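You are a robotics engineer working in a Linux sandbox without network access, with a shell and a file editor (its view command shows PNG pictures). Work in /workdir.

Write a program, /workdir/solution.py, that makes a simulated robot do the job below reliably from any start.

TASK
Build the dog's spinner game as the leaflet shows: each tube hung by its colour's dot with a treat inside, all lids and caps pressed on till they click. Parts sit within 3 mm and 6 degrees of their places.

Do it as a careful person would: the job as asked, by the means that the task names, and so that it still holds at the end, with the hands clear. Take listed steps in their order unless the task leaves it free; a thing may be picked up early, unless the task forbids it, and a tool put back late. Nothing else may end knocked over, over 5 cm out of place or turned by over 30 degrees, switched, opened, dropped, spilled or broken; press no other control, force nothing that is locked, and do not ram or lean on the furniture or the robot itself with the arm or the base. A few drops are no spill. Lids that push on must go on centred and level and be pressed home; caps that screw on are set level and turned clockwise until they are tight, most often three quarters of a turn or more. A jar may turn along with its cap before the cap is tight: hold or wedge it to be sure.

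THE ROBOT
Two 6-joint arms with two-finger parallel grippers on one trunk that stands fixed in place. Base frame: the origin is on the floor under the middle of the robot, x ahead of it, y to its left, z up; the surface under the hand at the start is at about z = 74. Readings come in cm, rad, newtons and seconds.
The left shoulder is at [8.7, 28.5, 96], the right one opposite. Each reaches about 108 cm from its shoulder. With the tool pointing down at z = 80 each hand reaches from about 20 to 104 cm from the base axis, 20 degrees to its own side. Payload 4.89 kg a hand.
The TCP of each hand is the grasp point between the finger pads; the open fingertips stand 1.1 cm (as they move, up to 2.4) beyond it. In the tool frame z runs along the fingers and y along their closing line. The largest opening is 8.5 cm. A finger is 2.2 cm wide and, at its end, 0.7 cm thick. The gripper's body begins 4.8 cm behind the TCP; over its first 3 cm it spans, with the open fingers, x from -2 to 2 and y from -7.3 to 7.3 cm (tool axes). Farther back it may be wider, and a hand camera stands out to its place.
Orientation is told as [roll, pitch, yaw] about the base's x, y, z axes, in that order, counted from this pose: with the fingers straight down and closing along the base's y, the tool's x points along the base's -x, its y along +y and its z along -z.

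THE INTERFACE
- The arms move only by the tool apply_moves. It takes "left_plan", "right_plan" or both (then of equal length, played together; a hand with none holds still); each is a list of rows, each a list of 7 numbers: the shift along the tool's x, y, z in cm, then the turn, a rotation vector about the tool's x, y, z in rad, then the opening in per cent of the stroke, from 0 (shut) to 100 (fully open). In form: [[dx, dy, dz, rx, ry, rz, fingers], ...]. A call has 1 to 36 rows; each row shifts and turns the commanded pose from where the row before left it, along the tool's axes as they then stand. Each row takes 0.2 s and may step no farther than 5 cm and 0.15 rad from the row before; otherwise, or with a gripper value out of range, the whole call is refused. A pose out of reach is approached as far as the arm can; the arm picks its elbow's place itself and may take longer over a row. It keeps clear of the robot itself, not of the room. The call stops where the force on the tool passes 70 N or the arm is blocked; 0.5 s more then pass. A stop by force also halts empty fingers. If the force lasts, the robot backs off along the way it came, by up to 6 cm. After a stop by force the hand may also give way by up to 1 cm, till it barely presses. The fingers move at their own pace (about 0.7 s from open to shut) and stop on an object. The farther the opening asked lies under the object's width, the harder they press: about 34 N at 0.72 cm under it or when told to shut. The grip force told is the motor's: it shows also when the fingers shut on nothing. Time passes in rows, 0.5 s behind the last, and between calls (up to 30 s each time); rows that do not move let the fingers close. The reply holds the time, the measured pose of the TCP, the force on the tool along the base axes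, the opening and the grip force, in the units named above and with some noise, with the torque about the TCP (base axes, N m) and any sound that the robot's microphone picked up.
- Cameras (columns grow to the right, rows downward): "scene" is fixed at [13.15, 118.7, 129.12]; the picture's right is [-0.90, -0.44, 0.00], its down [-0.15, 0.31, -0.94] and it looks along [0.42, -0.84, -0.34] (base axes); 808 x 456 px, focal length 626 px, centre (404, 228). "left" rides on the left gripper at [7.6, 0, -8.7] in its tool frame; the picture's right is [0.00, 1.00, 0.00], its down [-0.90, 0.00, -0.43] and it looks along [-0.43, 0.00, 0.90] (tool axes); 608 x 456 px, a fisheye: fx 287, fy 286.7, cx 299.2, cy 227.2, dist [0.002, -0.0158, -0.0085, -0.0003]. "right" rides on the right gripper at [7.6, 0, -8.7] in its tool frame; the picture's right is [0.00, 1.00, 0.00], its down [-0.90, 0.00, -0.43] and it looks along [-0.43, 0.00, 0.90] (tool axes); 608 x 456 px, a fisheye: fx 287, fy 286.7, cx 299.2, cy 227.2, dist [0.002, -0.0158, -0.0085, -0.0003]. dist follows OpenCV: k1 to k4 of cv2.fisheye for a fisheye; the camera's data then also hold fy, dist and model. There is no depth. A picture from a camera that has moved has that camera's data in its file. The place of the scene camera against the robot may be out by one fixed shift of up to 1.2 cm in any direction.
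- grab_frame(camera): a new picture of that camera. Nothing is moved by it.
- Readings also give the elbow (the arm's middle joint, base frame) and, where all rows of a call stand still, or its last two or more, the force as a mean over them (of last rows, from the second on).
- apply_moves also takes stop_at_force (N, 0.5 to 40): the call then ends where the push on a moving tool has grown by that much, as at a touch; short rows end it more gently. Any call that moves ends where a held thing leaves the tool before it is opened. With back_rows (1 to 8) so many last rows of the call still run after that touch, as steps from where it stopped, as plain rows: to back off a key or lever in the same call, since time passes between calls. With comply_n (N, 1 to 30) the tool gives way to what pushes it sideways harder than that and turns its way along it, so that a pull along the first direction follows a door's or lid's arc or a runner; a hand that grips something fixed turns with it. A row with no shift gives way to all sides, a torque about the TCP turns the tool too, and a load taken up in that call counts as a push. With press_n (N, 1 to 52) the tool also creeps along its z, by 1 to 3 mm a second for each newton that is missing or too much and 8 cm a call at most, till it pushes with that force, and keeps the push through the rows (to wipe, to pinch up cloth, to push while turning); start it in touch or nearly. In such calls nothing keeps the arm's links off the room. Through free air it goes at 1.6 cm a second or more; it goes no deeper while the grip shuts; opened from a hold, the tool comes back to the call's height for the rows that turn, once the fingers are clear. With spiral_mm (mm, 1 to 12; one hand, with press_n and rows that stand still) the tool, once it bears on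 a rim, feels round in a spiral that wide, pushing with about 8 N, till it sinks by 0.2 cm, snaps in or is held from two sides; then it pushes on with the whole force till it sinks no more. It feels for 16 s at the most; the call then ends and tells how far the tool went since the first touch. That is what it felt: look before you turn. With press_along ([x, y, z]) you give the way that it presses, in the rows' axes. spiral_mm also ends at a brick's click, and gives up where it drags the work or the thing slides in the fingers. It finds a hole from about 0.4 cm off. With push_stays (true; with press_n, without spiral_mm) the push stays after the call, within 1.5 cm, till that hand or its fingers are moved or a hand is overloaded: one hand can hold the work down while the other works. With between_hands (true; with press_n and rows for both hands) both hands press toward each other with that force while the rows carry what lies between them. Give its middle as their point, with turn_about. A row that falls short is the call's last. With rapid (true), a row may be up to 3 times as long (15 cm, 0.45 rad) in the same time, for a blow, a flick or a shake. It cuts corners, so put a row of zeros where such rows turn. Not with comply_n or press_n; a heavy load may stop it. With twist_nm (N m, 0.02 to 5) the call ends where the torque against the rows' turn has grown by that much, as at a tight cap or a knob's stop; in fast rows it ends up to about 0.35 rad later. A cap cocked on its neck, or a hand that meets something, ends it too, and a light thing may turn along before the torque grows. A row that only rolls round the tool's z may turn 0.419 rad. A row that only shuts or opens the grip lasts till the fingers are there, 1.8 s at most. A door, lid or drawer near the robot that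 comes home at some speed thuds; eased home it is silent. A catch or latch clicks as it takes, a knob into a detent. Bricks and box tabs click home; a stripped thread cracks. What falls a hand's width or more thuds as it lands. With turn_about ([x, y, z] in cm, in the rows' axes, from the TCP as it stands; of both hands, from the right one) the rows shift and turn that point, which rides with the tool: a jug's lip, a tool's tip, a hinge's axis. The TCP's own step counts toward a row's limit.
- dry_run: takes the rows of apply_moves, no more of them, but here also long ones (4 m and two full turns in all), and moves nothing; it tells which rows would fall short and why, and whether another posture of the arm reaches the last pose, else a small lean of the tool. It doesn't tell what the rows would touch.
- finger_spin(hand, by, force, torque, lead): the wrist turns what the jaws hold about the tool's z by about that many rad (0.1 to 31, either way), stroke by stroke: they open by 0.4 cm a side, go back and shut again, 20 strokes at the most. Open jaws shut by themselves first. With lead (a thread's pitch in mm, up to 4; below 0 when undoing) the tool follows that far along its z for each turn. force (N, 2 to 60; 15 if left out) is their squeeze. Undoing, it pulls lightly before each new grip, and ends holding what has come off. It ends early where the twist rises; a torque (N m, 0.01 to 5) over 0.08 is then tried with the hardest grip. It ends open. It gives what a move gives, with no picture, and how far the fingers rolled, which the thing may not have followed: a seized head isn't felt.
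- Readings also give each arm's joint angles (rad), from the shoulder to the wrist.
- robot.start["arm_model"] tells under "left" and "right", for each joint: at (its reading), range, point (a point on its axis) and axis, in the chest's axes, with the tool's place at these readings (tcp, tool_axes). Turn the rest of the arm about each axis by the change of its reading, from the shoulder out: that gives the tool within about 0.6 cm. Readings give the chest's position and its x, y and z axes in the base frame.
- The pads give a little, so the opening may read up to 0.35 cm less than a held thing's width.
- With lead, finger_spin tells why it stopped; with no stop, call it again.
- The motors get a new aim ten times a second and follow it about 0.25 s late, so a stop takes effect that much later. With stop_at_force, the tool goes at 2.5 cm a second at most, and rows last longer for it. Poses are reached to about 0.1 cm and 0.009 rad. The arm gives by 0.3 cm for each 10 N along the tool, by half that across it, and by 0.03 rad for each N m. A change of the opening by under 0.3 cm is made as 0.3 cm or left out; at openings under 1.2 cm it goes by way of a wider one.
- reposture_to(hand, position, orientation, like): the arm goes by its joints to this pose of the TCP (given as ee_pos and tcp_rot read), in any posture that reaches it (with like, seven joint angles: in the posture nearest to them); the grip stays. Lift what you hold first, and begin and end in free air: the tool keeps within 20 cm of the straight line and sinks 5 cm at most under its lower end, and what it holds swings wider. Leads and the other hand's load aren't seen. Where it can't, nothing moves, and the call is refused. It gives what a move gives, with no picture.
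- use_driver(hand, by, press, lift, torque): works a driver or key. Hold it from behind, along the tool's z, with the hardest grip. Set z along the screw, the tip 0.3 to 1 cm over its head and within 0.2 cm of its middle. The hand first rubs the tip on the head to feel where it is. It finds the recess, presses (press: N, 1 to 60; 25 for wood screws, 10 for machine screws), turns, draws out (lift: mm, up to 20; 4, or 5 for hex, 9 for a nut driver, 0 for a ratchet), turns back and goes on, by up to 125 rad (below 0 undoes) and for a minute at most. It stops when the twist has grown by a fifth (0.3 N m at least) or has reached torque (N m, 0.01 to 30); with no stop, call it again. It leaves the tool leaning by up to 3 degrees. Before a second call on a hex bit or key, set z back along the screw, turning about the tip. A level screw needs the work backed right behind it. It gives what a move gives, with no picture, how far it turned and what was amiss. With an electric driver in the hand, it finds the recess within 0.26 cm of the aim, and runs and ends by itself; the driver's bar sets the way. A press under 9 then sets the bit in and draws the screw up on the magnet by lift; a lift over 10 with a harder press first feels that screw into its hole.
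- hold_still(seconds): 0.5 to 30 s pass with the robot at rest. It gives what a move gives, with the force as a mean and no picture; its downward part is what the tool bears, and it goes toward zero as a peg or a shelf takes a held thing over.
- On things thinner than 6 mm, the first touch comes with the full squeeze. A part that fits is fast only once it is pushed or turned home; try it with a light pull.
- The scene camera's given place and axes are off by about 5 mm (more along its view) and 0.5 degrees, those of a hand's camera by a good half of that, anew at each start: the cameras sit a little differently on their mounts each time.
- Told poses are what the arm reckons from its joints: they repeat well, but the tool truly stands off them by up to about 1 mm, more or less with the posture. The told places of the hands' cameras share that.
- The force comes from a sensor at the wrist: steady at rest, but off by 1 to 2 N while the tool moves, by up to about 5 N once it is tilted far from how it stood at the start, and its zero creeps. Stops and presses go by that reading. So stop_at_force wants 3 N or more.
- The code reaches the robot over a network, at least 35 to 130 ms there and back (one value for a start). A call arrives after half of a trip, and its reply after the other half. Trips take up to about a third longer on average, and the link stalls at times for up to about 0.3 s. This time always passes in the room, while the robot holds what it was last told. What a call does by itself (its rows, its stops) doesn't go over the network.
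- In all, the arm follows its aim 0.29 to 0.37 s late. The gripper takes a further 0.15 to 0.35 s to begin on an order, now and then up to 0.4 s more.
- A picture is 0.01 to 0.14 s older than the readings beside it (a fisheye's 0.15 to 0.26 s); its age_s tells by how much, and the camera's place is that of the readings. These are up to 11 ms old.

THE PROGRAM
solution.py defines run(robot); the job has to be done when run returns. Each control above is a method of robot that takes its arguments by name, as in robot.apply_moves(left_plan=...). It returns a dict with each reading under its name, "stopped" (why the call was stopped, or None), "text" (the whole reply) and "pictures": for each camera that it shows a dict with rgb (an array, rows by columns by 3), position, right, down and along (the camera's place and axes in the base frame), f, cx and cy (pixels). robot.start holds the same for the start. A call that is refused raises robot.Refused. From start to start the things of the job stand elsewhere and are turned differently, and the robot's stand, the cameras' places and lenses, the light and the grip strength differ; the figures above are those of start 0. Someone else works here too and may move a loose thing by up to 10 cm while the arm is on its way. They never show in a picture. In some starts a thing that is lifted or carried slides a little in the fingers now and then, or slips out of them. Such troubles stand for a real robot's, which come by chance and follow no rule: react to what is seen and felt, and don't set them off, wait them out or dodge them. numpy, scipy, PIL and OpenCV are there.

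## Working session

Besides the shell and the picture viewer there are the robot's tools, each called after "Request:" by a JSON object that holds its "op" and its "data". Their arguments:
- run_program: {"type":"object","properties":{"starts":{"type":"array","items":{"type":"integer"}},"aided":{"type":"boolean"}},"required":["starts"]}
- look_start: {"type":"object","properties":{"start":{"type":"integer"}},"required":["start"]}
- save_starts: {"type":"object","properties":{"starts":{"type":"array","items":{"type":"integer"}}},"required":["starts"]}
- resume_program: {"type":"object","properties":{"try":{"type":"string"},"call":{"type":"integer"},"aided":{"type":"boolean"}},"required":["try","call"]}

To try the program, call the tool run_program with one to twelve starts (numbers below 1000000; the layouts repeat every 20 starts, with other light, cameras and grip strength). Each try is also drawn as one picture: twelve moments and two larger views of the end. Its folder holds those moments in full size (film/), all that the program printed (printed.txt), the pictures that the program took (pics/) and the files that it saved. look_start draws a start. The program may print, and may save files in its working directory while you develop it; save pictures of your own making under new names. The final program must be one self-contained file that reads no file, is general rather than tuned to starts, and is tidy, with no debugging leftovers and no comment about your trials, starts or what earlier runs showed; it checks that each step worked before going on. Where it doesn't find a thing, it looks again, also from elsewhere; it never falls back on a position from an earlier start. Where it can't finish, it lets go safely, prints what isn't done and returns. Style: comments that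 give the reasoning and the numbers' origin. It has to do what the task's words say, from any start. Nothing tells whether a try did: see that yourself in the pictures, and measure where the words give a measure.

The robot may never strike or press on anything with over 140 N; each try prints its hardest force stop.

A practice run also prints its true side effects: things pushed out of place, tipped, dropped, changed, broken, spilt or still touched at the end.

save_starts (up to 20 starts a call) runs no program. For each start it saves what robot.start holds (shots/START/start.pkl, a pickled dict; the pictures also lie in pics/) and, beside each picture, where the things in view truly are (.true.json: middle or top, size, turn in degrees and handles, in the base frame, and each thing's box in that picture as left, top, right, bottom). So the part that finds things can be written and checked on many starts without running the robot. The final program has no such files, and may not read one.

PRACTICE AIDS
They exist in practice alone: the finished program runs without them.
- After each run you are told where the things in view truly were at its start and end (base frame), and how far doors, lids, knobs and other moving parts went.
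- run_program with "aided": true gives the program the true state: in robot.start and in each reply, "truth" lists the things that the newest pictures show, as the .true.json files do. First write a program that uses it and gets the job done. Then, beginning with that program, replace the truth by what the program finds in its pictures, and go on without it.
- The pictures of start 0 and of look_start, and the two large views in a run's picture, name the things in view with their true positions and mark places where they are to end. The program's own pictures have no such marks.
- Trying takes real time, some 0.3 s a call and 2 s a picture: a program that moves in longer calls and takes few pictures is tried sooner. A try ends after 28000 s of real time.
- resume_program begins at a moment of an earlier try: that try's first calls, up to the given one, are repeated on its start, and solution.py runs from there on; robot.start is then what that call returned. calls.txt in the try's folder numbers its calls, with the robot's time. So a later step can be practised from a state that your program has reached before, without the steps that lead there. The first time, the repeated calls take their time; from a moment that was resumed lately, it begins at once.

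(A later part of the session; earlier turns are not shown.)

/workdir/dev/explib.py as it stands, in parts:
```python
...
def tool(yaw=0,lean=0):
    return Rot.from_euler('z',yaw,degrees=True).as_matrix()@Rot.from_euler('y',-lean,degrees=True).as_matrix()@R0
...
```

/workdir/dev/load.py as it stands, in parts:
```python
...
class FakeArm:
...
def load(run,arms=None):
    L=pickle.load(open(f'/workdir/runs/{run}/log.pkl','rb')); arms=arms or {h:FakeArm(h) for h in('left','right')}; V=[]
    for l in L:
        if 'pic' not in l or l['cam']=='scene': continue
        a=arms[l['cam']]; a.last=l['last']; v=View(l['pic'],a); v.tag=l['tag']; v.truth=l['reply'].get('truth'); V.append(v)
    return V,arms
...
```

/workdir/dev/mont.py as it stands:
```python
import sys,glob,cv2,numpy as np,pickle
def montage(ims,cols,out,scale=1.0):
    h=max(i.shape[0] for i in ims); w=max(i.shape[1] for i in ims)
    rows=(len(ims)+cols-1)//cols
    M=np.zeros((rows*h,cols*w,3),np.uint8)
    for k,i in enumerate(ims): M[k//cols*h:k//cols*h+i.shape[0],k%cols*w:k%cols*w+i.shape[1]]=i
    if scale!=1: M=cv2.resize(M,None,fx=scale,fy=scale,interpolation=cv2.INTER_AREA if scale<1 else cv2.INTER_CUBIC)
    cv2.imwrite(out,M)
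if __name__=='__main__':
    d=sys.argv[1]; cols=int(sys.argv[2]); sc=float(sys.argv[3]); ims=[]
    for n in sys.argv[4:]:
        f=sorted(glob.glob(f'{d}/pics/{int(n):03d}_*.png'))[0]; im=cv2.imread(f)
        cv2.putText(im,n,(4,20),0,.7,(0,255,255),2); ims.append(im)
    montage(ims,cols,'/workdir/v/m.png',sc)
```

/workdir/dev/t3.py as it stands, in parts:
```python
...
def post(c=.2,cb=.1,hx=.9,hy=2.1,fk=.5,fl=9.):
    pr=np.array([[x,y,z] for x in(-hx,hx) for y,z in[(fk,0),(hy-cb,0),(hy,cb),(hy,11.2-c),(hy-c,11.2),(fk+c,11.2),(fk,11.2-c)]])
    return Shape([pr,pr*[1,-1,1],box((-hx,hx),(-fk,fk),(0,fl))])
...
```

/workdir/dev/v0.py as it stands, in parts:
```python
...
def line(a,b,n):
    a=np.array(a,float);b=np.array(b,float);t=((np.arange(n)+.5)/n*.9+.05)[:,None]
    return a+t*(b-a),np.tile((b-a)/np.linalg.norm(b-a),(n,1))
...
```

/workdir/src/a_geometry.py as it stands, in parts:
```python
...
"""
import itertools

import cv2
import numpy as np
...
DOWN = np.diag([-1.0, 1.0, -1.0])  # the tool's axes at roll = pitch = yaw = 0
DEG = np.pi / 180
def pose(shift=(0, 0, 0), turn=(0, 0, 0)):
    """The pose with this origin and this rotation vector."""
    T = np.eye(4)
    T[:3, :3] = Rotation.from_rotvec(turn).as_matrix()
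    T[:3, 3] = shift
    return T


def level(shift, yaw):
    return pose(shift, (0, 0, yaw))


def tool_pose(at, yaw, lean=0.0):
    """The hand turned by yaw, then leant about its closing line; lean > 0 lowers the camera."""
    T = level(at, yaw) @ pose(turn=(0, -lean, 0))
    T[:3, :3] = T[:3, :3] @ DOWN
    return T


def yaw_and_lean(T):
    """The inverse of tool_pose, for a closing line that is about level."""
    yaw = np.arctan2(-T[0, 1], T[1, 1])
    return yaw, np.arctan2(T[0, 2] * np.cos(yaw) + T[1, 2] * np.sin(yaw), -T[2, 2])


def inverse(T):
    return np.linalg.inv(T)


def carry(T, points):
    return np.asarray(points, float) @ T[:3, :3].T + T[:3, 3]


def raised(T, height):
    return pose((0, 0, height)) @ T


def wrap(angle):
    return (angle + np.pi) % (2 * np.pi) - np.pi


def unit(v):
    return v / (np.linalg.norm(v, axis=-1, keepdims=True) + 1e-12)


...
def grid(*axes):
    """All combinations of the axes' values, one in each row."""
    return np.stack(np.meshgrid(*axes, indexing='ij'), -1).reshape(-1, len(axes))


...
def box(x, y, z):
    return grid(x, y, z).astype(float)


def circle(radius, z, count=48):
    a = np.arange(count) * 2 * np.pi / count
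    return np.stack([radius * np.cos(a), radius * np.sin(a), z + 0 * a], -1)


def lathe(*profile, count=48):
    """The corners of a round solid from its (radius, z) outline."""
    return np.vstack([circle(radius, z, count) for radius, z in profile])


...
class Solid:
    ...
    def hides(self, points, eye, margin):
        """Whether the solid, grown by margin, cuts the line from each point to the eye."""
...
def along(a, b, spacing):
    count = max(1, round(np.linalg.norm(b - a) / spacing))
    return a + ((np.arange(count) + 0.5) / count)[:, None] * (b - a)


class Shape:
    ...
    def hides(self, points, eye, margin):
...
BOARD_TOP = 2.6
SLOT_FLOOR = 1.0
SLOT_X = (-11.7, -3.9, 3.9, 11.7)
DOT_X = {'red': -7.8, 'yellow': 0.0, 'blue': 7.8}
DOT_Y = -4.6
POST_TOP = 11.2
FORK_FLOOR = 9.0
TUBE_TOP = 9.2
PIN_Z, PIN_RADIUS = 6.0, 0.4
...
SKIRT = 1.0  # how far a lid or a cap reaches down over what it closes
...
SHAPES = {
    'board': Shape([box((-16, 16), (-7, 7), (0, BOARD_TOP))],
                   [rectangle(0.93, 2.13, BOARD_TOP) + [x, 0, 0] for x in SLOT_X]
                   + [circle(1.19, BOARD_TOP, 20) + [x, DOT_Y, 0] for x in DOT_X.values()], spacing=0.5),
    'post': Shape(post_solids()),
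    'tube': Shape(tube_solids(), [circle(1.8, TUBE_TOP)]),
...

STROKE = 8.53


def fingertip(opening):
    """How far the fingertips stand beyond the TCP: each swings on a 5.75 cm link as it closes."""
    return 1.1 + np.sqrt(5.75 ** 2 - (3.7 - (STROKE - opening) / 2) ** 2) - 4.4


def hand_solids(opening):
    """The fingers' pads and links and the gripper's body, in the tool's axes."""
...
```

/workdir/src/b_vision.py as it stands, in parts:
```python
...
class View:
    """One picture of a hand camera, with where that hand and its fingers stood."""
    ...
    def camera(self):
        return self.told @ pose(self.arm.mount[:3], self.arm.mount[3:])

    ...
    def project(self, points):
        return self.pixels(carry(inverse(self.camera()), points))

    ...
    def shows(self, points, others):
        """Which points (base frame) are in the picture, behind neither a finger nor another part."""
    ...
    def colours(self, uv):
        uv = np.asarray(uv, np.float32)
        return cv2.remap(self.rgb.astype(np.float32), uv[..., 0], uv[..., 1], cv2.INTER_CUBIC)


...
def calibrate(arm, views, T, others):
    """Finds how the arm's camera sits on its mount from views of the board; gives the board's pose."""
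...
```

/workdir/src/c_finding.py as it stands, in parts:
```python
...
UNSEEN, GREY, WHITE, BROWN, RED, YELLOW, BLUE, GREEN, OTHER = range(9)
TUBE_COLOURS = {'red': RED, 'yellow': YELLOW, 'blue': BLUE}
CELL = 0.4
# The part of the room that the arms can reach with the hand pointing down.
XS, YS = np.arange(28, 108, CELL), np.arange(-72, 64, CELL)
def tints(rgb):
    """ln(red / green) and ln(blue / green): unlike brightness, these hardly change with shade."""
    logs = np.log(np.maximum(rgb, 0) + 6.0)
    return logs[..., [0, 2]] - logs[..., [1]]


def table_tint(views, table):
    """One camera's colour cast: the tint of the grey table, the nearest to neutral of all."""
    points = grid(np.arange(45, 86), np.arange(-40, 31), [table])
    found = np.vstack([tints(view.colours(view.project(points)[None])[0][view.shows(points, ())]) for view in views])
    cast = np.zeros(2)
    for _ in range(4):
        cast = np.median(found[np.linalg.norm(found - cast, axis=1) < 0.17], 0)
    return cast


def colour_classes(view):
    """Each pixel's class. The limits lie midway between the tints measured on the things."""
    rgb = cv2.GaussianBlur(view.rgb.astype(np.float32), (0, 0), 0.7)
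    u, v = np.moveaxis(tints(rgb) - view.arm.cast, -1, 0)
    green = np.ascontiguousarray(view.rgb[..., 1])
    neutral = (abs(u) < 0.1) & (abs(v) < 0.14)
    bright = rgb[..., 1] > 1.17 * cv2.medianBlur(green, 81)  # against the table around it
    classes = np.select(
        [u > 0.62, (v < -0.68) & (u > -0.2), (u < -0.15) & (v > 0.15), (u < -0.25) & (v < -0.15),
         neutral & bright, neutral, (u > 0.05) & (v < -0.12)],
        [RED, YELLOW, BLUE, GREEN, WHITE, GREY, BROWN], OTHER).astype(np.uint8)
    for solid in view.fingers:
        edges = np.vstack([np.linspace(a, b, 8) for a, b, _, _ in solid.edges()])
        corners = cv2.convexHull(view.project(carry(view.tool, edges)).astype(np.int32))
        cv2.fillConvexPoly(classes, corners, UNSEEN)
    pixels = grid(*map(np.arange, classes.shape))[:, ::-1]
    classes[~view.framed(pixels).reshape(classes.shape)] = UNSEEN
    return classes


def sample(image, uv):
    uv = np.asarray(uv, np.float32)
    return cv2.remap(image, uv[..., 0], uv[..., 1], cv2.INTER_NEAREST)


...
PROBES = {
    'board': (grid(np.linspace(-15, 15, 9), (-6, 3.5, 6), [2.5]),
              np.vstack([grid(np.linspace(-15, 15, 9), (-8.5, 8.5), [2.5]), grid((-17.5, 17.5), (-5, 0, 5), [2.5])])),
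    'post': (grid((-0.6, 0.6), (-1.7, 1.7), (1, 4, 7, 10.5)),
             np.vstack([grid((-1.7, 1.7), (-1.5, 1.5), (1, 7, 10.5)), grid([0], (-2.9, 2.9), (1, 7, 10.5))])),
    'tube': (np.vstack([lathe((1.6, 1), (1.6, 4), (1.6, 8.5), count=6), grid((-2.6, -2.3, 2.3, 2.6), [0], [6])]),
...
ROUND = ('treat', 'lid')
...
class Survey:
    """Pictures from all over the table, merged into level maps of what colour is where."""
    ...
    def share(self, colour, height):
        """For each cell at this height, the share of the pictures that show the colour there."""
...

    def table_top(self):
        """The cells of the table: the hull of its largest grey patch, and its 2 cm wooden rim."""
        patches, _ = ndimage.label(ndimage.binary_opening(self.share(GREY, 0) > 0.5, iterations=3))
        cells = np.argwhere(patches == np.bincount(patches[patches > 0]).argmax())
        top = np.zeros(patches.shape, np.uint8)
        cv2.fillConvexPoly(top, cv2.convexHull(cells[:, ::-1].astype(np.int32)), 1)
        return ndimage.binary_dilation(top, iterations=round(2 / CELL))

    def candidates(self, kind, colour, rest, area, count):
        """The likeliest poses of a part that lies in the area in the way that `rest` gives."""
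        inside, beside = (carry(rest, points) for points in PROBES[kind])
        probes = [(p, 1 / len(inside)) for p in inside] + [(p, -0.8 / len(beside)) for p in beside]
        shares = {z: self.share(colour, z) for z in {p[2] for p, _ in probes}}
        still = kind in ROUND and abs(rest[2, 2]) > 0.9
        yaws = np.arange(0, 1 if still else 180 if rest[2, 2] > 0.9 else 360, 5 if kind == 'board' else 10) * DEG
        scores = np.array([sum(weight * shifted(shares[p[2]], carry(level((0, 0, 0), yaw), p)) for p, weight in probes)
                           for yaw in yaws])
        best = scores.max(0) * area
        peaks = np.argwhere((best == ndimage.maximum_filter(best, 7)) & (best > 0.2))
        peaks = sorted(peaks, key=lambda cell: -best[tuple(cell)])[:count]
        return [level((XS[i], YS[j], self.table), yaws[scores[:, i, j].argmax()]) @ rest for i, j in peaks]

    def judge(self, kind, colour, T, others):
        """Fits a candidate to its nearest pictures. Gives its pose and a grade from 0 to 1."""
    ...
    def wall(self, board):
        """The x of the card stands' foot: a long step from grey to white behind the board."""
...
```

View /workdir/v/m.png

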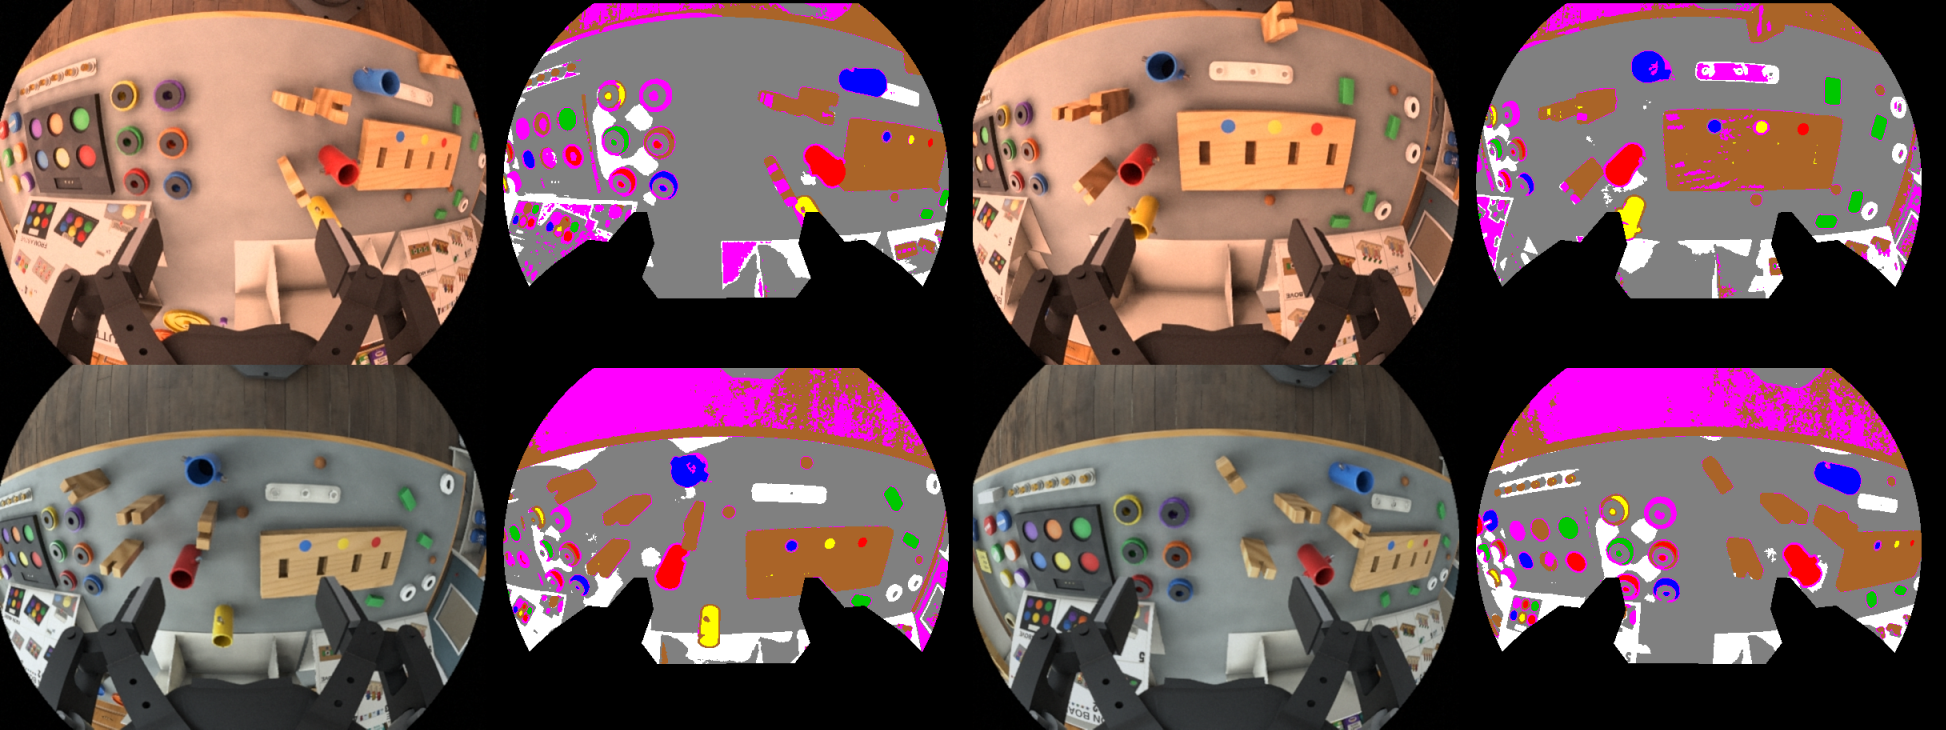

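```bash
cd /workdir && python3 - <<'E'
s=open('src/c_finding.py').read()
a=s.index('def table_tint'); b=s.index('def colour_classes')
s=s[:a]+'''def table_tint(views, table):
    """One camera's colour cast: the commonest tint in front of the robot is the grey table's."""
    points = grid(np.arange(45, 86), np.arange(-40, 31), [table])
    found = np.vstack([tints(view.colours(view.project(points)[None])[0][view.shows(points, ())]) for view in views])
    counts, u, v = np.histogram2d(*found.T, bins=120, range=[(-0.6, 0.6)] * 2)
    i, j = np.unravel_index(ndimage.gaussian_filter(counts, 3).argmax(), counts.shape)
    return np.array([u[i], v[j]]) + 0.005


'''+s[b:]
open('src/c_finding.py','w').write(s)
E
cd dev && cat > t7.py <<'E'
from load import *
LAY=pickle.load(open('layouts.pkl','rb'))
V,arms=load('009_start5'); S=[v for v in V if v.tag=='survey' and v.arm.name=='right']
for v,(r0,r1,c0,c1) in ((S[2],(230,330,330,450)),(S[3],(230,340,220,380))):
    px=cv2.GaussianBlur(v.rgb.astype(np.float32),(0,0),1.5)[r0:r1,c0:c1].reshape(-1,3)
    print([(g,np.median(px[abs(px[:,1]-g)<4],0).round().astype(int).tolist()) for g in range(40,250,20) if (abs(px[:,1]-g)<4).sum()>15])
out=[]
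for i in range(20):
    s=pickle.load(open(f'/workdir/shots/{i}/start.pkl','rb'))
    for h in('left','right'):
        a=FakeArm(h); a.last=s; v=View(s['pictures'][h],a); out.append(table_tint([v],74))
print(np.array(out).round(2).tolist())
V,arms=load('009_start12'); S=[v for v in V if v.tag=='survey']
for a in arms.values(): a.cast=table_tint([v for v in S if v.arm is a],74)
sv=Survey(S,74); top=sv.table_top(); print([t['centre'][:2]+[t['yaw']] for t in LAY[12] if t['n']=='post'])
for T in sv.candidates('post',BROWN,np.eye(4),top,14): print(T[:2,3],round(np.degrees(np.arctan2(T[1,0],T[0,0]))),round(sv.judge('post',BROWN,T,())[1],2),end='; ')
E
python3 t7.py
```

```text
[(40, [63, 43, 35]), (60, [87, 61, 50]), (80, [113, 80, 64]), (100, [139, 100, 79]), (120, [168, 121, 95]), (140, [192, 140, 112]), (160, [220, 160, 128]), (180, [245, 179, 144]), (200, [254, 200, 163]), (220, [254, 220, 183])]
[(40, [59, 40, 30]), (60, [86, 60, 45]), (80, [112, 80, 63]), (100, [140, 100, 78]), (120, [166, 120, 94]), (140, [193, 140, 112]), (160, [220, 160, 128]), (180, [247, 180, 145]), (200, [254, 200, 161]), (220, [254, 219, 179])]
[[-0.04, -0.03], [0.0, -0.04], [0.04, -0.02], [0.03, -0.04], [0.0, -0.02], [-0.01, -0.03], [-0.02, -0.02], [-0.04, -0.03], [-0.1, 0.03], [0.07, -0.1], [-0.02, 0.03], [0.26, -0.16], [-0.01, -0.02], [-0.16, 0.09], [0.0, -0.08], [0.02, -0.06], [-0.01, -0.05], [-0.02, -0.04], [0.07, -0.1], [0.04, -0.09], [0.05, -0.09], [0.04, -0.09], [0.0, -0.01], [-0.01, -0.02], [-0.02, -0.02], [-0.05, -0.02], [-0.13, 0.06], [-0.02, -0.01], [-0.02, -0.01], [-0.06, 0.03], [0.04, -0.03], [-0.01, 0.02], [0.03, -0.1], [0.03, -0.12], [-0.01, -0.04], [-0.02, -0.02], [0.06, -0.12], [0.03, -0.08], [0.07, -0.09], [0.03, -0.06]]
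[[68.7, -17.9, -99.0], [74.9, -34.4, 171.0], [60.9, -39.4, -55.0], [66.0, -28.6, 179.0]]
[ 68.4 -18. ] 80 0.76; [ 74.4 -34.4] 170 0.85; [ 65.6 -28.8] 10 0.82; [ 66.4 -31.6] 20 0.17; [71.6 18.4] 0 0.24; [ 65.2 -26. ] 10 0.23; [73.2  2.8] 120 0.18; [72.   7.2] 10 0.25; [57.6 46.8] 80 0.25; [71.6 15.2] 0 0.21; [72.  10.4] 0 0.25; [61.2 47.2] 100 0.18; [72.  12.4] 10 0.23; [72.   0.8] 160 0.23; 
```

```bash
cd /workdir && python3 - <<'E'
s=open('src/c_finding.py').read()
s=s.replace("""    green = np.ascont""","""    u = np.where(rgb[..., 0] > 248, np.maximum(u, 0.06), u)  # a clipped channel reads too low
    v = np.where(rgb[..., 2] > 248, np.maximum(v, 0), v)
    green = np.ascont""")
open('src/c_finding.py','w').write(s)
E
cd dev && cat > t7.py <<'E'
from load import *
V,arms=load('009_start12'); S=[v for v in V if v.tag=='survey']
for a in arms.values(): a.cast=table_tint([v for v in S if v.arm is a],74)
sv=Survey(S,74); top=sv.table_top()
T=level((60.9,-39.4,74),-55*DEG)
for v in S:
    print(v.camera()[:2,3],[''.join(map(str,sample(sv.classes[v],v.project(carry(T,P))[None])[0])) for P in PROBES['post']])
print(top[int((60.9-28)/.4),int((72-39.4)/.4)])
E
python3 t7.py
```

```text
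[40.2  41.97] ['0000000000000000', '000000000000000000']
[56.31 41.96] ['0000000000000000', '000000000000000000']
[72.22 41.92] ['0000000000000000', '000000000000000000']
[72.15 12.99] ['0000000000000000', '000000000000000000']
[56.22 12.95] ['3000330030003300', '100100300100000100']
[40.28 12.97] ['3330333333303383', '133133330333210182']
[ 40.33 -42.  ] ['3333333333333333', '133111111331333331']
[ 56.38 -41.94] ['3333333333333333', '111111111111133311']
[ 72.3 -42. ] ['3000333333003333', '300110100133000111']
[ 72.38 -12.97] ['3300333333003333', '100130300111300181']
[ 56.3 -13. ] ['3333333333331313', '133133331118331111']
[ 40.37 -13.02] ['3333138833333338', '833133338338111121']
False
```

```bash
cd /workdir && python3 - <<'E'
s=open('src/c_finding.py').read()
a=s.index('    def table_top'); b=s.index('    def candidates')
s=s[:a]+'''    def table_top(self):
        """The cells of the table: the hull of the grey patches over 100 cm2, and a 2 cm wooden rim."""
        patches, _ = ndimage.label(ndimage.binary_opening(self.share(GREY, 0) > 0.5, iterations=2))
        cells = np.argwhere((patches > 0) & (np.bincount(patches.ravel())[patches] * CELL ** 2 > 100))
        top = np.zeros(patches.shape, np.uint8)
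        cv2.fillConvexPoly(top, cv2.convexHull(cells[:, ::-1].astype(np.int32)), 1)
        return ndimage.binary_dilation(top, iterations=round(2 / CELL))

    def clutter(self):
        """Cells where hardly a picture shows the table or its rim: something stands there."""
        bare = self.share(GREY, 0) + self.share(BROWN, 0)
        return ndimage.binary_opening(bare < 0.15) & self.table_top()

'''+s[b:]
open('src/c_finding.py','w').write(s)
E
cat > src/d_arm.py <<'E'


# ---------------------------------------------------------------------------- the arms


class Setback(Exception):
    """A step did not work or something is not where it was. The table is looked over anew."""


class Arm:
    """One arm. The robot's rows are relative, so this keeps track of the pose that it aims at."""

    def __init__(self, robot, name):
        self.robot, self.name = robot, name
        self.side = 1 if name == 'left' else -1
        self.readings = robot.start
        self.aim = self.measured()
        self.asked = self.opening()
        self.heard = ''
        self.mount = np.zeros(6)  # how the camera stands off its told pose
        self.cast = np.zeros(2)  # the camera's colour cast
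        self.load = self.load_pose = None  # the part in the fingers, and its pose in the tool's axes
        self.base = np.array(robot.start['arm_model'][name]['point'][0]) + robot.start['chest position']

    def measured(self):
        T = pose(self.readings[self.name + '_ee_pos'])
        T[:3, :3] = Rotation.from_euler('xyz', self.readings[self.name + '_tcp_rot']).as_matrix() @ DOWN
        return T

    def opening(self):
        return self.readings[self.name + '_opening']

    def squeeze(self):
        return self.readings[self.name + '_grip_force']

    def force(self):
        return np.array(self.readings.get(self.name + '_mean force', self.readings[self.name + '_ft_force']))

    def look(self):
        return View(self.robot.grab_frame(camera=self.name)['pictures'][self.name], self)

    # The lengths below are those of robot.start['arm_model']: the wrist's centre lies 24.2 behind
    # the TCP, 13.3 beside the arm's plane and 10 beyond the forearm; the two long links make 81.7.

    def bearing(self, T):
        """The direction of the arm's plane, and the wrist's centre as seen from the shoulder."""
        wrist = T[:3, 3] - 24.2 * T[:3, 2] - self.base
        aside = np.arcsin(min(1, 13.3 / np.hypot(*wrist[:2])))
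        return np.arctan2(wrist[1], wrist[0]) + self.side * aside, wrist

    def slack(self, T):
        """By how many cm the arm could stretch farther in this pose; below 0 if it can't take it."""
        bearing, wrist = self.bearing(T)
        if abs(wrap(yaw_and_lean(T)[0] - bearing)) > 163 * DEG:  # the last joint ends at 175
            return -1.0
        normal = np.array([-np.sin(bearing), np.cos(bearing), 0])
        forearm = wrist - (wrist @ normal) * normal - 10 * unit(np.cross(T[:3, 2], normal))
        return 80.5 - np.linalg.norm(forearm)

    def between(self, start, goal, step):
        """Poses along a straight line. The hand turns the way round that its last joint allows."""
        ends = []
        for T in (start, goal):
            (yaw, lean), bearing = yaw_and_lean(T), self.bearing(T)[0]
            ends.append(np.array([*T[:3, 3], bearing + wrap(yaw - bearing), lean]))
        change = ends[1] - ends[0]
        count = int(np.ceil(max(np.linalg.norm(change[:3]) / step, np.linalg.norm(change[3:]) / 0.12, 1)))
        inner = [ends[0] + change * k / count for k in range(1, count)]
        return [tool_pose(p[:3], p[3], p[4]) for p in inner] + [goal]

    def move(self, *goals, opening=None, step=4.0, touch=None):
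        """Goes through the poses. Gives why it stopped early, or None.

        With touch, it goes slowly and stops where the push on the tool has grown by that much.
        """
        if opening is not None:
            self.asked = float(np.clip(opening, 0, STROKE))
        poses = [self.aim]
        for goal in goals:
            poses += self.between(poses[-1], goal, step)
        poses += [poses[-1]] * 2  # the arm follows 0.35 s late; two still rows let it arrive
        options = {'stop_at_force': touch} if touch else {}
        self.heard = ''
        for first in range(0, len(poses) - 1, 36):
            stretch = poses[first:first + 37]
            steps = [inverse(a) @ b for a, b in zip(stretch, stretch[1:])]
            rows = [np.round([*T[:3, 3], *Rotation.from_matrix(T[:3, :3]).as_rotvec(), 100 * self.asked / STROKE], 6)
                    .tolist() for T in steps]
            self.readings = self.robot.apply_moves(**{self.name + '_plan': rows}, **options)
            self.heard += str(self.readings.get('heard') or '')
            self.aim = stretch[-1]
            if self.readings['stopped']:
                self.aim = self.measured()
                return self.readings['stopped']
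        return None

    def go(self, *goals, **how):
        """A move through free air that has to arrive."""
        stopped = self.move(*goals, **how)
        miss = inverse(self.aim) @ self.measured()
        # Poses are reached to 1 mm and 0.009 rad; beyond that it is the tracked aim that is off.
        if np.linalg.norm(miss[:3, 3]) > 0.15 or Rotation.from_matrix(miss[:3, :3]).magnitude() > 0.012:
            self.aim = self.measured()
        if stopped or np.linalg.norm(miss[:3, 3]) > 1.5:
            raise Setback(f'the {self.name} arm did not arrive: {stopped}')


# ---------------------------------------------------------------------------- free space

FINE = 0.2
MARGINS = (0.2, 0.4, 0.8, 1.4, 2.2)
STAND_HEIGHT, STAND_SLOPE = 27.0, 5.3  # the steeper card stand's top is 5 cm behind its foot
CLUTTER_HEIGHT = 2.5  # the other kits' pieces on the table are about 2 cm high


@functools.lru_cache(maxsize=None)
def hand_points(opening):
    """Points on the fingers, the gripper, its camera and the wrist, in the tool's axes."""
    behind = [box((3, 9.6), (-2.2, 2.2), (-7.2, -12.5)), lathe((4.5, -14), (5.5, -29), count=12)]
    points = []
    for k, corners in enumerate(hand_solids(opening) + behind):
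        faces = corners[ConvexHull(corners).simplices]
        points += [corners] + [along(face[i - 1], face[i], 0.5 if k < 2 else 1.5) for face in faces for i in range(3)]
    return np.unique(np.vstack(points).round(2), axis=0)


class Room:
    """A map of how high things stand. What is clear of it at one height is clear straight above."""

    def __init__(self, things, clutter, wall, table):
        self.table = table
        size = (round(len(YS) * CELL / FINE), round(len(XS) * CELL / FINE))
        heights = CLUTTER_HEIGHT * cv2.resize(clutter.astype(np.float32), size)
        x = XS[0] + FINE * np.arange(size[1])
        heights = np.maximum(heights, ((x - wall + 0.5) * STAND_SLOPE).clip(0, STAND_HEIGHT)[:, None]).astype(np.float32)
        solids = [carry(T, solid.corners) for shape, T in things for solid in shape.solids]
        for corners in solids:
            footprint = np.zeros(heights.shape, np.float32)
            outline = cv2.convexHull(np.column_stack(self.cells(corners, heights.shape)[::-1]).astype(np.int32))
            cv2.fillConvexPoly(footprint, outline, float(corners[:, 2].max() - table))
            heights = np.maximum(heights, footprint)
        disks = [cv2.getStructuringElement(cv2.MORPH_ELLIPSE, (2 * round(m / FINE) + 1,) * 2) for m in MARGINS]
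        self.heights = np.array([cv2.dilate(heights, disk) for disk in disks])

    @staticmethod
    def cells(points, shape):
        cells = np.rint((points[:, :2] - [XS[0], YS[0]]) / FINE).astype(int)
        return cells[:, 0].clip(0, shape[0] - 1), cells[:, 1].clip(0, shape[1] - 1)

    def clearance(self, points):
        """How many of the MARGINS the points keep from everything; 0 if they touch."""
        i, j = self.cells(points, self.heights.shape[1:])
        return int((points[:, 2] - self.table > self.heights[:, i, j] + 0.15).all(1).sum())

    def hand_clearance(self, T, *openings):
        return self.clearance(carry(T, np.vstack([hand_points(round(opening, 1)) for opening in openings])))
E
sed -i 's/^import itertools/import functools\nimport itertools/' src/a_geometry.py
cat > src/e_plan.py <<'E'


# ---------------------------------------------------------------------------- parts and grips

STAGES = ('post', 'tube', 'treat', 'lid', 'cap')  # the leaflet's order
COUNTS = {'post': 4, 'tube': 3, 'treat': 3, 'lid': 3, 'cap': 4}
COLOURS = {'post': BROWN, 'treat': BROWN, 'lid': WHITE, 'cap': GREEN}
# Where a part is gripped: the height of that point on its axis, how far behind the fingertips
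# the point lies, and the part's width along its x and y. A tube is never taken across its pins.
GRIPS = {
    'post': (9.1, 1.9, (1.8, 4.2)),
    'tube': (7.4, 1.9, (None, 4.2)),
    'treat': (1.1, 0.7, (2.2, 2.2)),
    'lid': (0.85, 0.55, (4.9, 4.9)),
    'cap': (0.85, 0.55, (2.5, 4.9)),
}
LEANS = np.array([0, 10, -10, 18, -18, 26, -26, 34]) * DEG
GAPS = (1.0, 0.45)  # between each finger and the part, on the way down: the usual and a tight one
RELEASE_GAP = 0.5
CRAMPED = (np.inf, 6, 3, 1, 0.3, 0)  # the cost of a pose by how many MARGINS it keeps


@dataclass(eq=False)
class Part:
    kind: str
    colour: int
    pose: np.ndarray
    place: int = None  # its number along the board once it is fitted

    @property
    def shape(self):
        return SHAPES[self.kind]

    def grip_point(self):
        return carry(self.pose, (0, 0, GRIPS[self.kind][0]))

    def closing_lines(self):
        """The level directions along which the fingers can close on it, with its width there."""
        widths = GRIPS[self.kind][2]
        if self.kind in ROUND and abs(self.pose[2, 2]) > 0.9:
            return [(np.array([np.cos(a), np.sin(a), 0]), widths[0]) for a in np.arange(0, 360, 15) * DEG]
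        return [(sign * self.pose[:3, k], widths[k]) for k in (0, 1) for sign in (1, -1)
                if widths[k] and abs(self.pose[2, k]) < 0.15]


@dataclass
class Grip:
    """One way to take a part."""
    arm: Arm
    part: Part
    tool: np.ndarray
    width: float
    opening: float
    cost: float


@dataclass
class Plan:
    """A grip, and the pose to which it takes the part: a place on the board or a spot on the table."""
    grip: Grip
    goal: np.ndarray
    place: int
    cost: float


def gripping_pose(part, closing, width, lean, table):
    """The tool's pose with the pads on the part's grip point, but 2.5 mm off the table at least."""
    T = tool_pose(part.grip_point(), np.arctan2(-closing[0], closing[1]), lean)
    T = T @ pose((0, 0, GRIPS[part.kind][1] - fingertip(width)))
    tips = carry(T, box((-1.1, 1.1), [0], [fingertip(width)]))
    return raised(T, max(0, table + 0.25 - tips[:, 2].min()))


def turned_to_closing(goal, in_hand, closing):
    """The goal of a round part, turned about its axis so that the fingers close along `closing`."""
    now = (goal @ inverse(in_hand))[:3, 1]
    return goal @ level((0, 0, 0), np.arctan2(closing[1], closing[0]) - np.arctan2(now[1], now[0]))
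E
cat > src/f_job.py <<'E'


# ---------------------------------------------------------------------------- the job

TABLE = 74.0  # as the task gives it; each arm measures it anew on the board
SURVEY_HEIGHT = 31.0  # over the table: the fingertips pass 3 cm over the card stands
FOUND = 0.5  # the share of its outline that a part must show where it is thought to be
TOUCH = 4.0  # stop_at_force wants 3 N or more
STIFFNESS = 17.0  # N for each cm that the aim lies beyond a touch: the arm and the pads give


class Job:
    def __init__(self, robot):
        self.arms = [Arm(robot, 'right'), Arm(robot, 'left')]
        self.table = TABLE
        self.board = None
        self.dots = None  # the colours of the three places for tubes
        self.parts = []
        self.clutter = np.zeros((len(XS), len(YS)), bool)
        self.wall = XS[-1]

    # ---- what is where

    def things(self, *but):
        """The shapes and poses of the board and all parts but these."""
        things = [(part.shape, part.pose) for part in self.parts if part not in but]
        return things + ([(SHAPES['board'], self.board)] if self.board is not None and 'board' not in but else [])

    def room(self, *but):
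        return Room(self.things(*but, *[arm.load for arm in self.arms]), self.clutter, self.wall, self.table)

    def loose(self, kind=None):
        return [part for part in self.parts if part.place is None and kind in (None, part.kind)]

    def fitted(self, kind, place):
        return next((part for part in self.parts if part.kind == kind and part.place == place), None)

    def open_places(self, kind):
        return [place for place in range(COUNTS[kind]) if not self.fitted(kind, place)]

    def mates(self, kind, place):
        """The fitted parts that take this one."""
        if kind == 'tube':
            return [self.fitted('post', place), self.fitted('post', place + 1)]
        return [] if kind == 'post' else [self.fitted('post' if kind == 'cap' else 'tube', place)]

    def home(self, kind, place):
        """The pose in which a part belongs, from where its mates were last seen. For a treat, the
        one from which it is dropped: its middle just over the tube's mouth."""
        mates = self.mates(kind, place)
        if kind == 'post':
            at = carry(self.board, (SLOT_X[place], 0, SLOT_FLOOR))
        elif kind == 'tube':
            at = np.mean([carry(post.pose, (0, 0, FORK_FLOOR + PIN_RADIUS - PIN_Z)) for post in mates], 0)
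            at[:2] = np.mean([carry(post.pose, (0, 0, POST_TOP - 1))[:2] for post in mates], 0)
        else:
            height = {'treat': TUBE_TOP - 0.15, 'lid': TUBE_TOP - SKIRT, 'cap': POST_TOP - SKIRT}[kind]
            at = carry(mates[0].pose, (0, 0, height))
            at[:2] = carry(mates[0].pose, (0, 0, mates[0].shape.high[2]))[:2]
        return level(at, np.arctan2(self.board[1, 0], self.board[0, 0]))

    def shift_board(self, T):
        """Takes a new measure of the board; what is fitted to it goes along."""
        for part in self.parts:
            if part.place is not None:
                part.pose = T @ inverse(self.board) @ part.pose
        self.board = T

    # ---- moving about

    def ceiling(self):
        """A height over all parts, also over a post that someone has set down elsewhere."""
        tops = [carry(part.pose, part.shape.corners)[:, 2].max() for part in self.parts if part.place is not None]
        return max(tops + [self.table + POST_TOP]) + 1.3

    def aloft(self, T, carried=None):
        """The pose straight over T in which the hand, and the points that it carries, are at the ceiling."""
        points = hand_points(4.0) if carried is None else np.vstack([hand_points(4.0), carried])
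        return raised(T, max(0, self.ceiling() - carry(T, points)[:, 2].min()))

    def carried(self, arm):
        return carry(arm.load_pose, arm.load.shape.corners) if arm.load else np.zeros((0, 3))

    def parking(self, arm):
        return tool_pose((48, 48 * arm.side, self.table + SURVEY_HEIGHT), 0)

    def travel(self, arm, goal, opening=None):
        """Straight up, over everything to the goal and straight down to it. The other arm makes way."""
        for other in self.arms:
            if other is not arm and np.linalg.norm(other.aim[:3, 3] - self.parking(other)[:3, 3]) > 3:
                self.route(other, self.parking(other))
        self.route(arm, goal, opening)

    def route(self, arm, goal, opening=None):
        room, carried = self.room(), self.carried(arm)
        points = np.vstack([hand_points(round(max(arm.opening(), opening or 0), 1)), carried])
        start, end = self.aloft(arm.aim, carried), self.aloft(goal, carried)
        best = None
        # Where the hand would swing into a stand or out of reach, it turns nearer to the robot.
        for back, up in itertools.product((0, 8, 16, 24), (0, 3)):
            turns = [pose((-back, 0, up)) @ T for T in (start, end)] if back or up else []
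            corners = [start] + turns + [end]
            poses = [T for a, b in zip(corners, corners[1:]) for T in arm.between(a, b, 2.0)]
            worth = min(min(room.clearance(carry(T, points)), 3) * (arm.slack(T) > -0.5) for T in poses)
            if best is None or worth > best[0]:
                best = worth, corners
            if worth == 3:
                break
        if not best[0]:
            raise Setback(f'the {arm.name} arm has no free way')
        if start[2, 3] > arm.aim[2, 3] + 0.5:
            arm.go(start)
        arm.go(*best[1][1:], *([goal] if end[2, 3] > goal[2, 3] else []), opening=opening)

    # ---- looking over the table

    def survey_views(self):
        """Each camera takes six pictures of its half; the farthest row leans to see the stands."""
        views = []
        for arm in self.arms:
            for x, y, lean in ((48, 42, 0), (64, 42, 0), (78, 42, 12), (78, 13, 12), (64, 13, 0), (48, 13, 0)):
                self.travel(arm, tool_pose((x, y * arm.side, self.table + SURVEY_HEIGHT), 0, lean * DEG), STROKE)
                views.append(arm.look())
            arm.cast = table_tint(views[-6:], self.table)
        return views

    def find_board(self, survey):
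        shape, tried = SHAPES['board'], []
        for T in survey.candidates('board', BROWN, np.eye(4), survey.table_top(), 2):
            views = sorted(survey.views, key=lambda view: np.linalg.norm(view.camera()[:3, 3] - T[:3, 3]))[:6]
            for half_turn in (0, np.pi):
                found, support = fit(shape, T @ level((0, 0, 0), half_turn), views, (1, 1, 0.5, 0, 0, 0.05))
                # The outline fits both ways round; the dots lie along one side only.
                dots = carry(found, [(x, DOT_Y, BOARD_TOP) for x in DOT_X])
                seen = np.array([sample(survey.classes[view], view.project(dots)[None])[0] for view in views])
                dots = max(itertools.permutations((RED, YELLOW, BLUE)), key=lambda order: (seen == order).sum())
                tried.append((np.nan_to_num(support) + (seen == dots).mean(), found, dots))
        if not tried or max(entry[0] for entry in tried) < 0.6:
            raise Setback('the board is not to be seen')
        _, found, self.dots = max(tried, key=lambda entry: entry[0])
        if self.board is not None:
            self.shift_board(found)
        self.board = found

    def calibrate_cameras(self):
        """Four close views of the board, turned and leant, show where each camera really sits."""
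        for arm in self.arms[::-1]:
            views = []
            x, y = min(self.board[0, 3] - 2, 76), self.board[1, 3] + 3 * arm.side
            for back, yaw, lean in ((0, -75, 0), (0, 75, 0), (2, 0, -15), (2, 0, 28)):
                self.travel(arm, tool_pose((x - back, y, self.table + 17), yaw * DEG, lean * DEG))
                views.append(arm.look())
            for _ in range(3):
                self.board, support = calibrate(arm, views, self.board, ())
            if not support > FOUND:
                arm.mount = np.zeros(6)
                self.board = None
                raise Setback('the board was not where it had been seen')
            self.table += (self.board[2, 3] - TABLE) / 4

    def find_parts(self, survey):
        """Finds the parts that are still loose, the tall ones first: they hide the others."""
        self.parts = [part for part in self.parts if part.place is not None]
        area = survey.table_top() & (XS < self.wall)[:, None]
        cells = grid(XS, YS)

        def covered(things, margin):
            mask = np.zeros(len(cells), bool)
            for shape, T in things:
                outline = ConvexHull(carry(T, shape.corners)[:, :2]).equations
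                near = np.linalg.norm(cells - T[:2, 3], axis=1) < 2 * shape.radius + margin
                mask[near] |= (cells[near] @ outline[:, :2].T + outline[:, 2]).max(1) < margin
            return mask.reshape(area.shape)

        wanted = [('tube', self.dots[place], 1) for place in self.open_places('tube')]
        wanted += [(kind, COLOURS[kind], len(self.open_places(kind))) for kind in ('post', 'cap', 'lid', 'treat')]
        for kind, colour, count in wanted:
            if not count:
                continue
            others = self.things()
            tried = [survey.judge(kind, colour, T, others)
                     for T in survey.candidates(kind, colour, np.eye(4), area & ~covered(others, 0.6), count + 3)]
            found = []
            for T, grade in sorted(tried, key=lambda entry: -entry[1]):
                if grade > 0.42 and len(found) < count and all(np.linalg.norm((T - U)[:2, 3]) > 1.8 for U in found):
                    found.append(T)
            self.parts += [Part(kind, colour, T) for T in found]
        self.clutter = survey.clutter() & ~covered(self.things(), 2.5)

    def look_over_table(self):
        first = self.board is None
        views = self.survey_views()
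        survey = Survey(views, self.table)
        self.find_board(survey)
        self.wall = survey.wall(self.board)
        if first:
            self.calibrate_cameras()
            survey = Survey(views, self.table)
        self.find_parts(survey)

    # ---- choosing what to do

    def strain(self, arm, T, carried, room, *openings):
        """The cost of taking this pose from above: infinite if out of reach or in the way of something."""
        slack = min(arm.slack(T), arm.slack(self.aloft(T, carried)))
        if slack < 0.5 or T[1, 3] * arm.side < -28:  # farther across is the other arm's side
            return np.inf
        return CRAMPED[room.hand_clearance(T, *openings)] + 0.4 * max(0, 3 - slack)

    def grips(self, part, leans=LEANS):
        room, grips = self.room(part), []
        for arm, (closing, width), lean in itertools.product(self.arms, part.closing_lines(), leans):
            T = gripping_pose(part, closing, width, lean, self.table)
            carried = carry(inverse(T) @ part.pose, part.shape.corners)
            # An upright hand sees and presses best; one that leans its camera up sees least.
            cost = abs(lean) / (10 * DEG) * (1 if lean > 0 else 1.4) + 0.1 * abs(wrap(yaw_and_lean(T)[0]))
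            cost += 1.5 * (part.kind == 'post' and width > 2) + 0.01 * max(0, -T[1, 3] * arm.side)
            for k, gap in enumerate(GAPS):
                strain = self.strain(arm, T, carried, room, width, width + 2 * gap)
                if strain < np.inf:
                    grips.append(Grip(arm, part, T, width, width + 2 * gap, cost + strain + 3 * k))
                if strain <= CRAMPED[2]:
                    break
        return sorted(grips, key=lambda grip: grip.cost)

    def best_plan(self, grips, home, place, room, closings):
        """The cheapest plan that takes one of the grips to `home`, or None.

        closings are the directions in which the fingers may close there; none means any.
        """
        best = None
        for grip in grips:
            if best and grip.cost >= best.cost:
                break
            part = grip.part
            in_hand = inverse(grip.tool) @ part.pose
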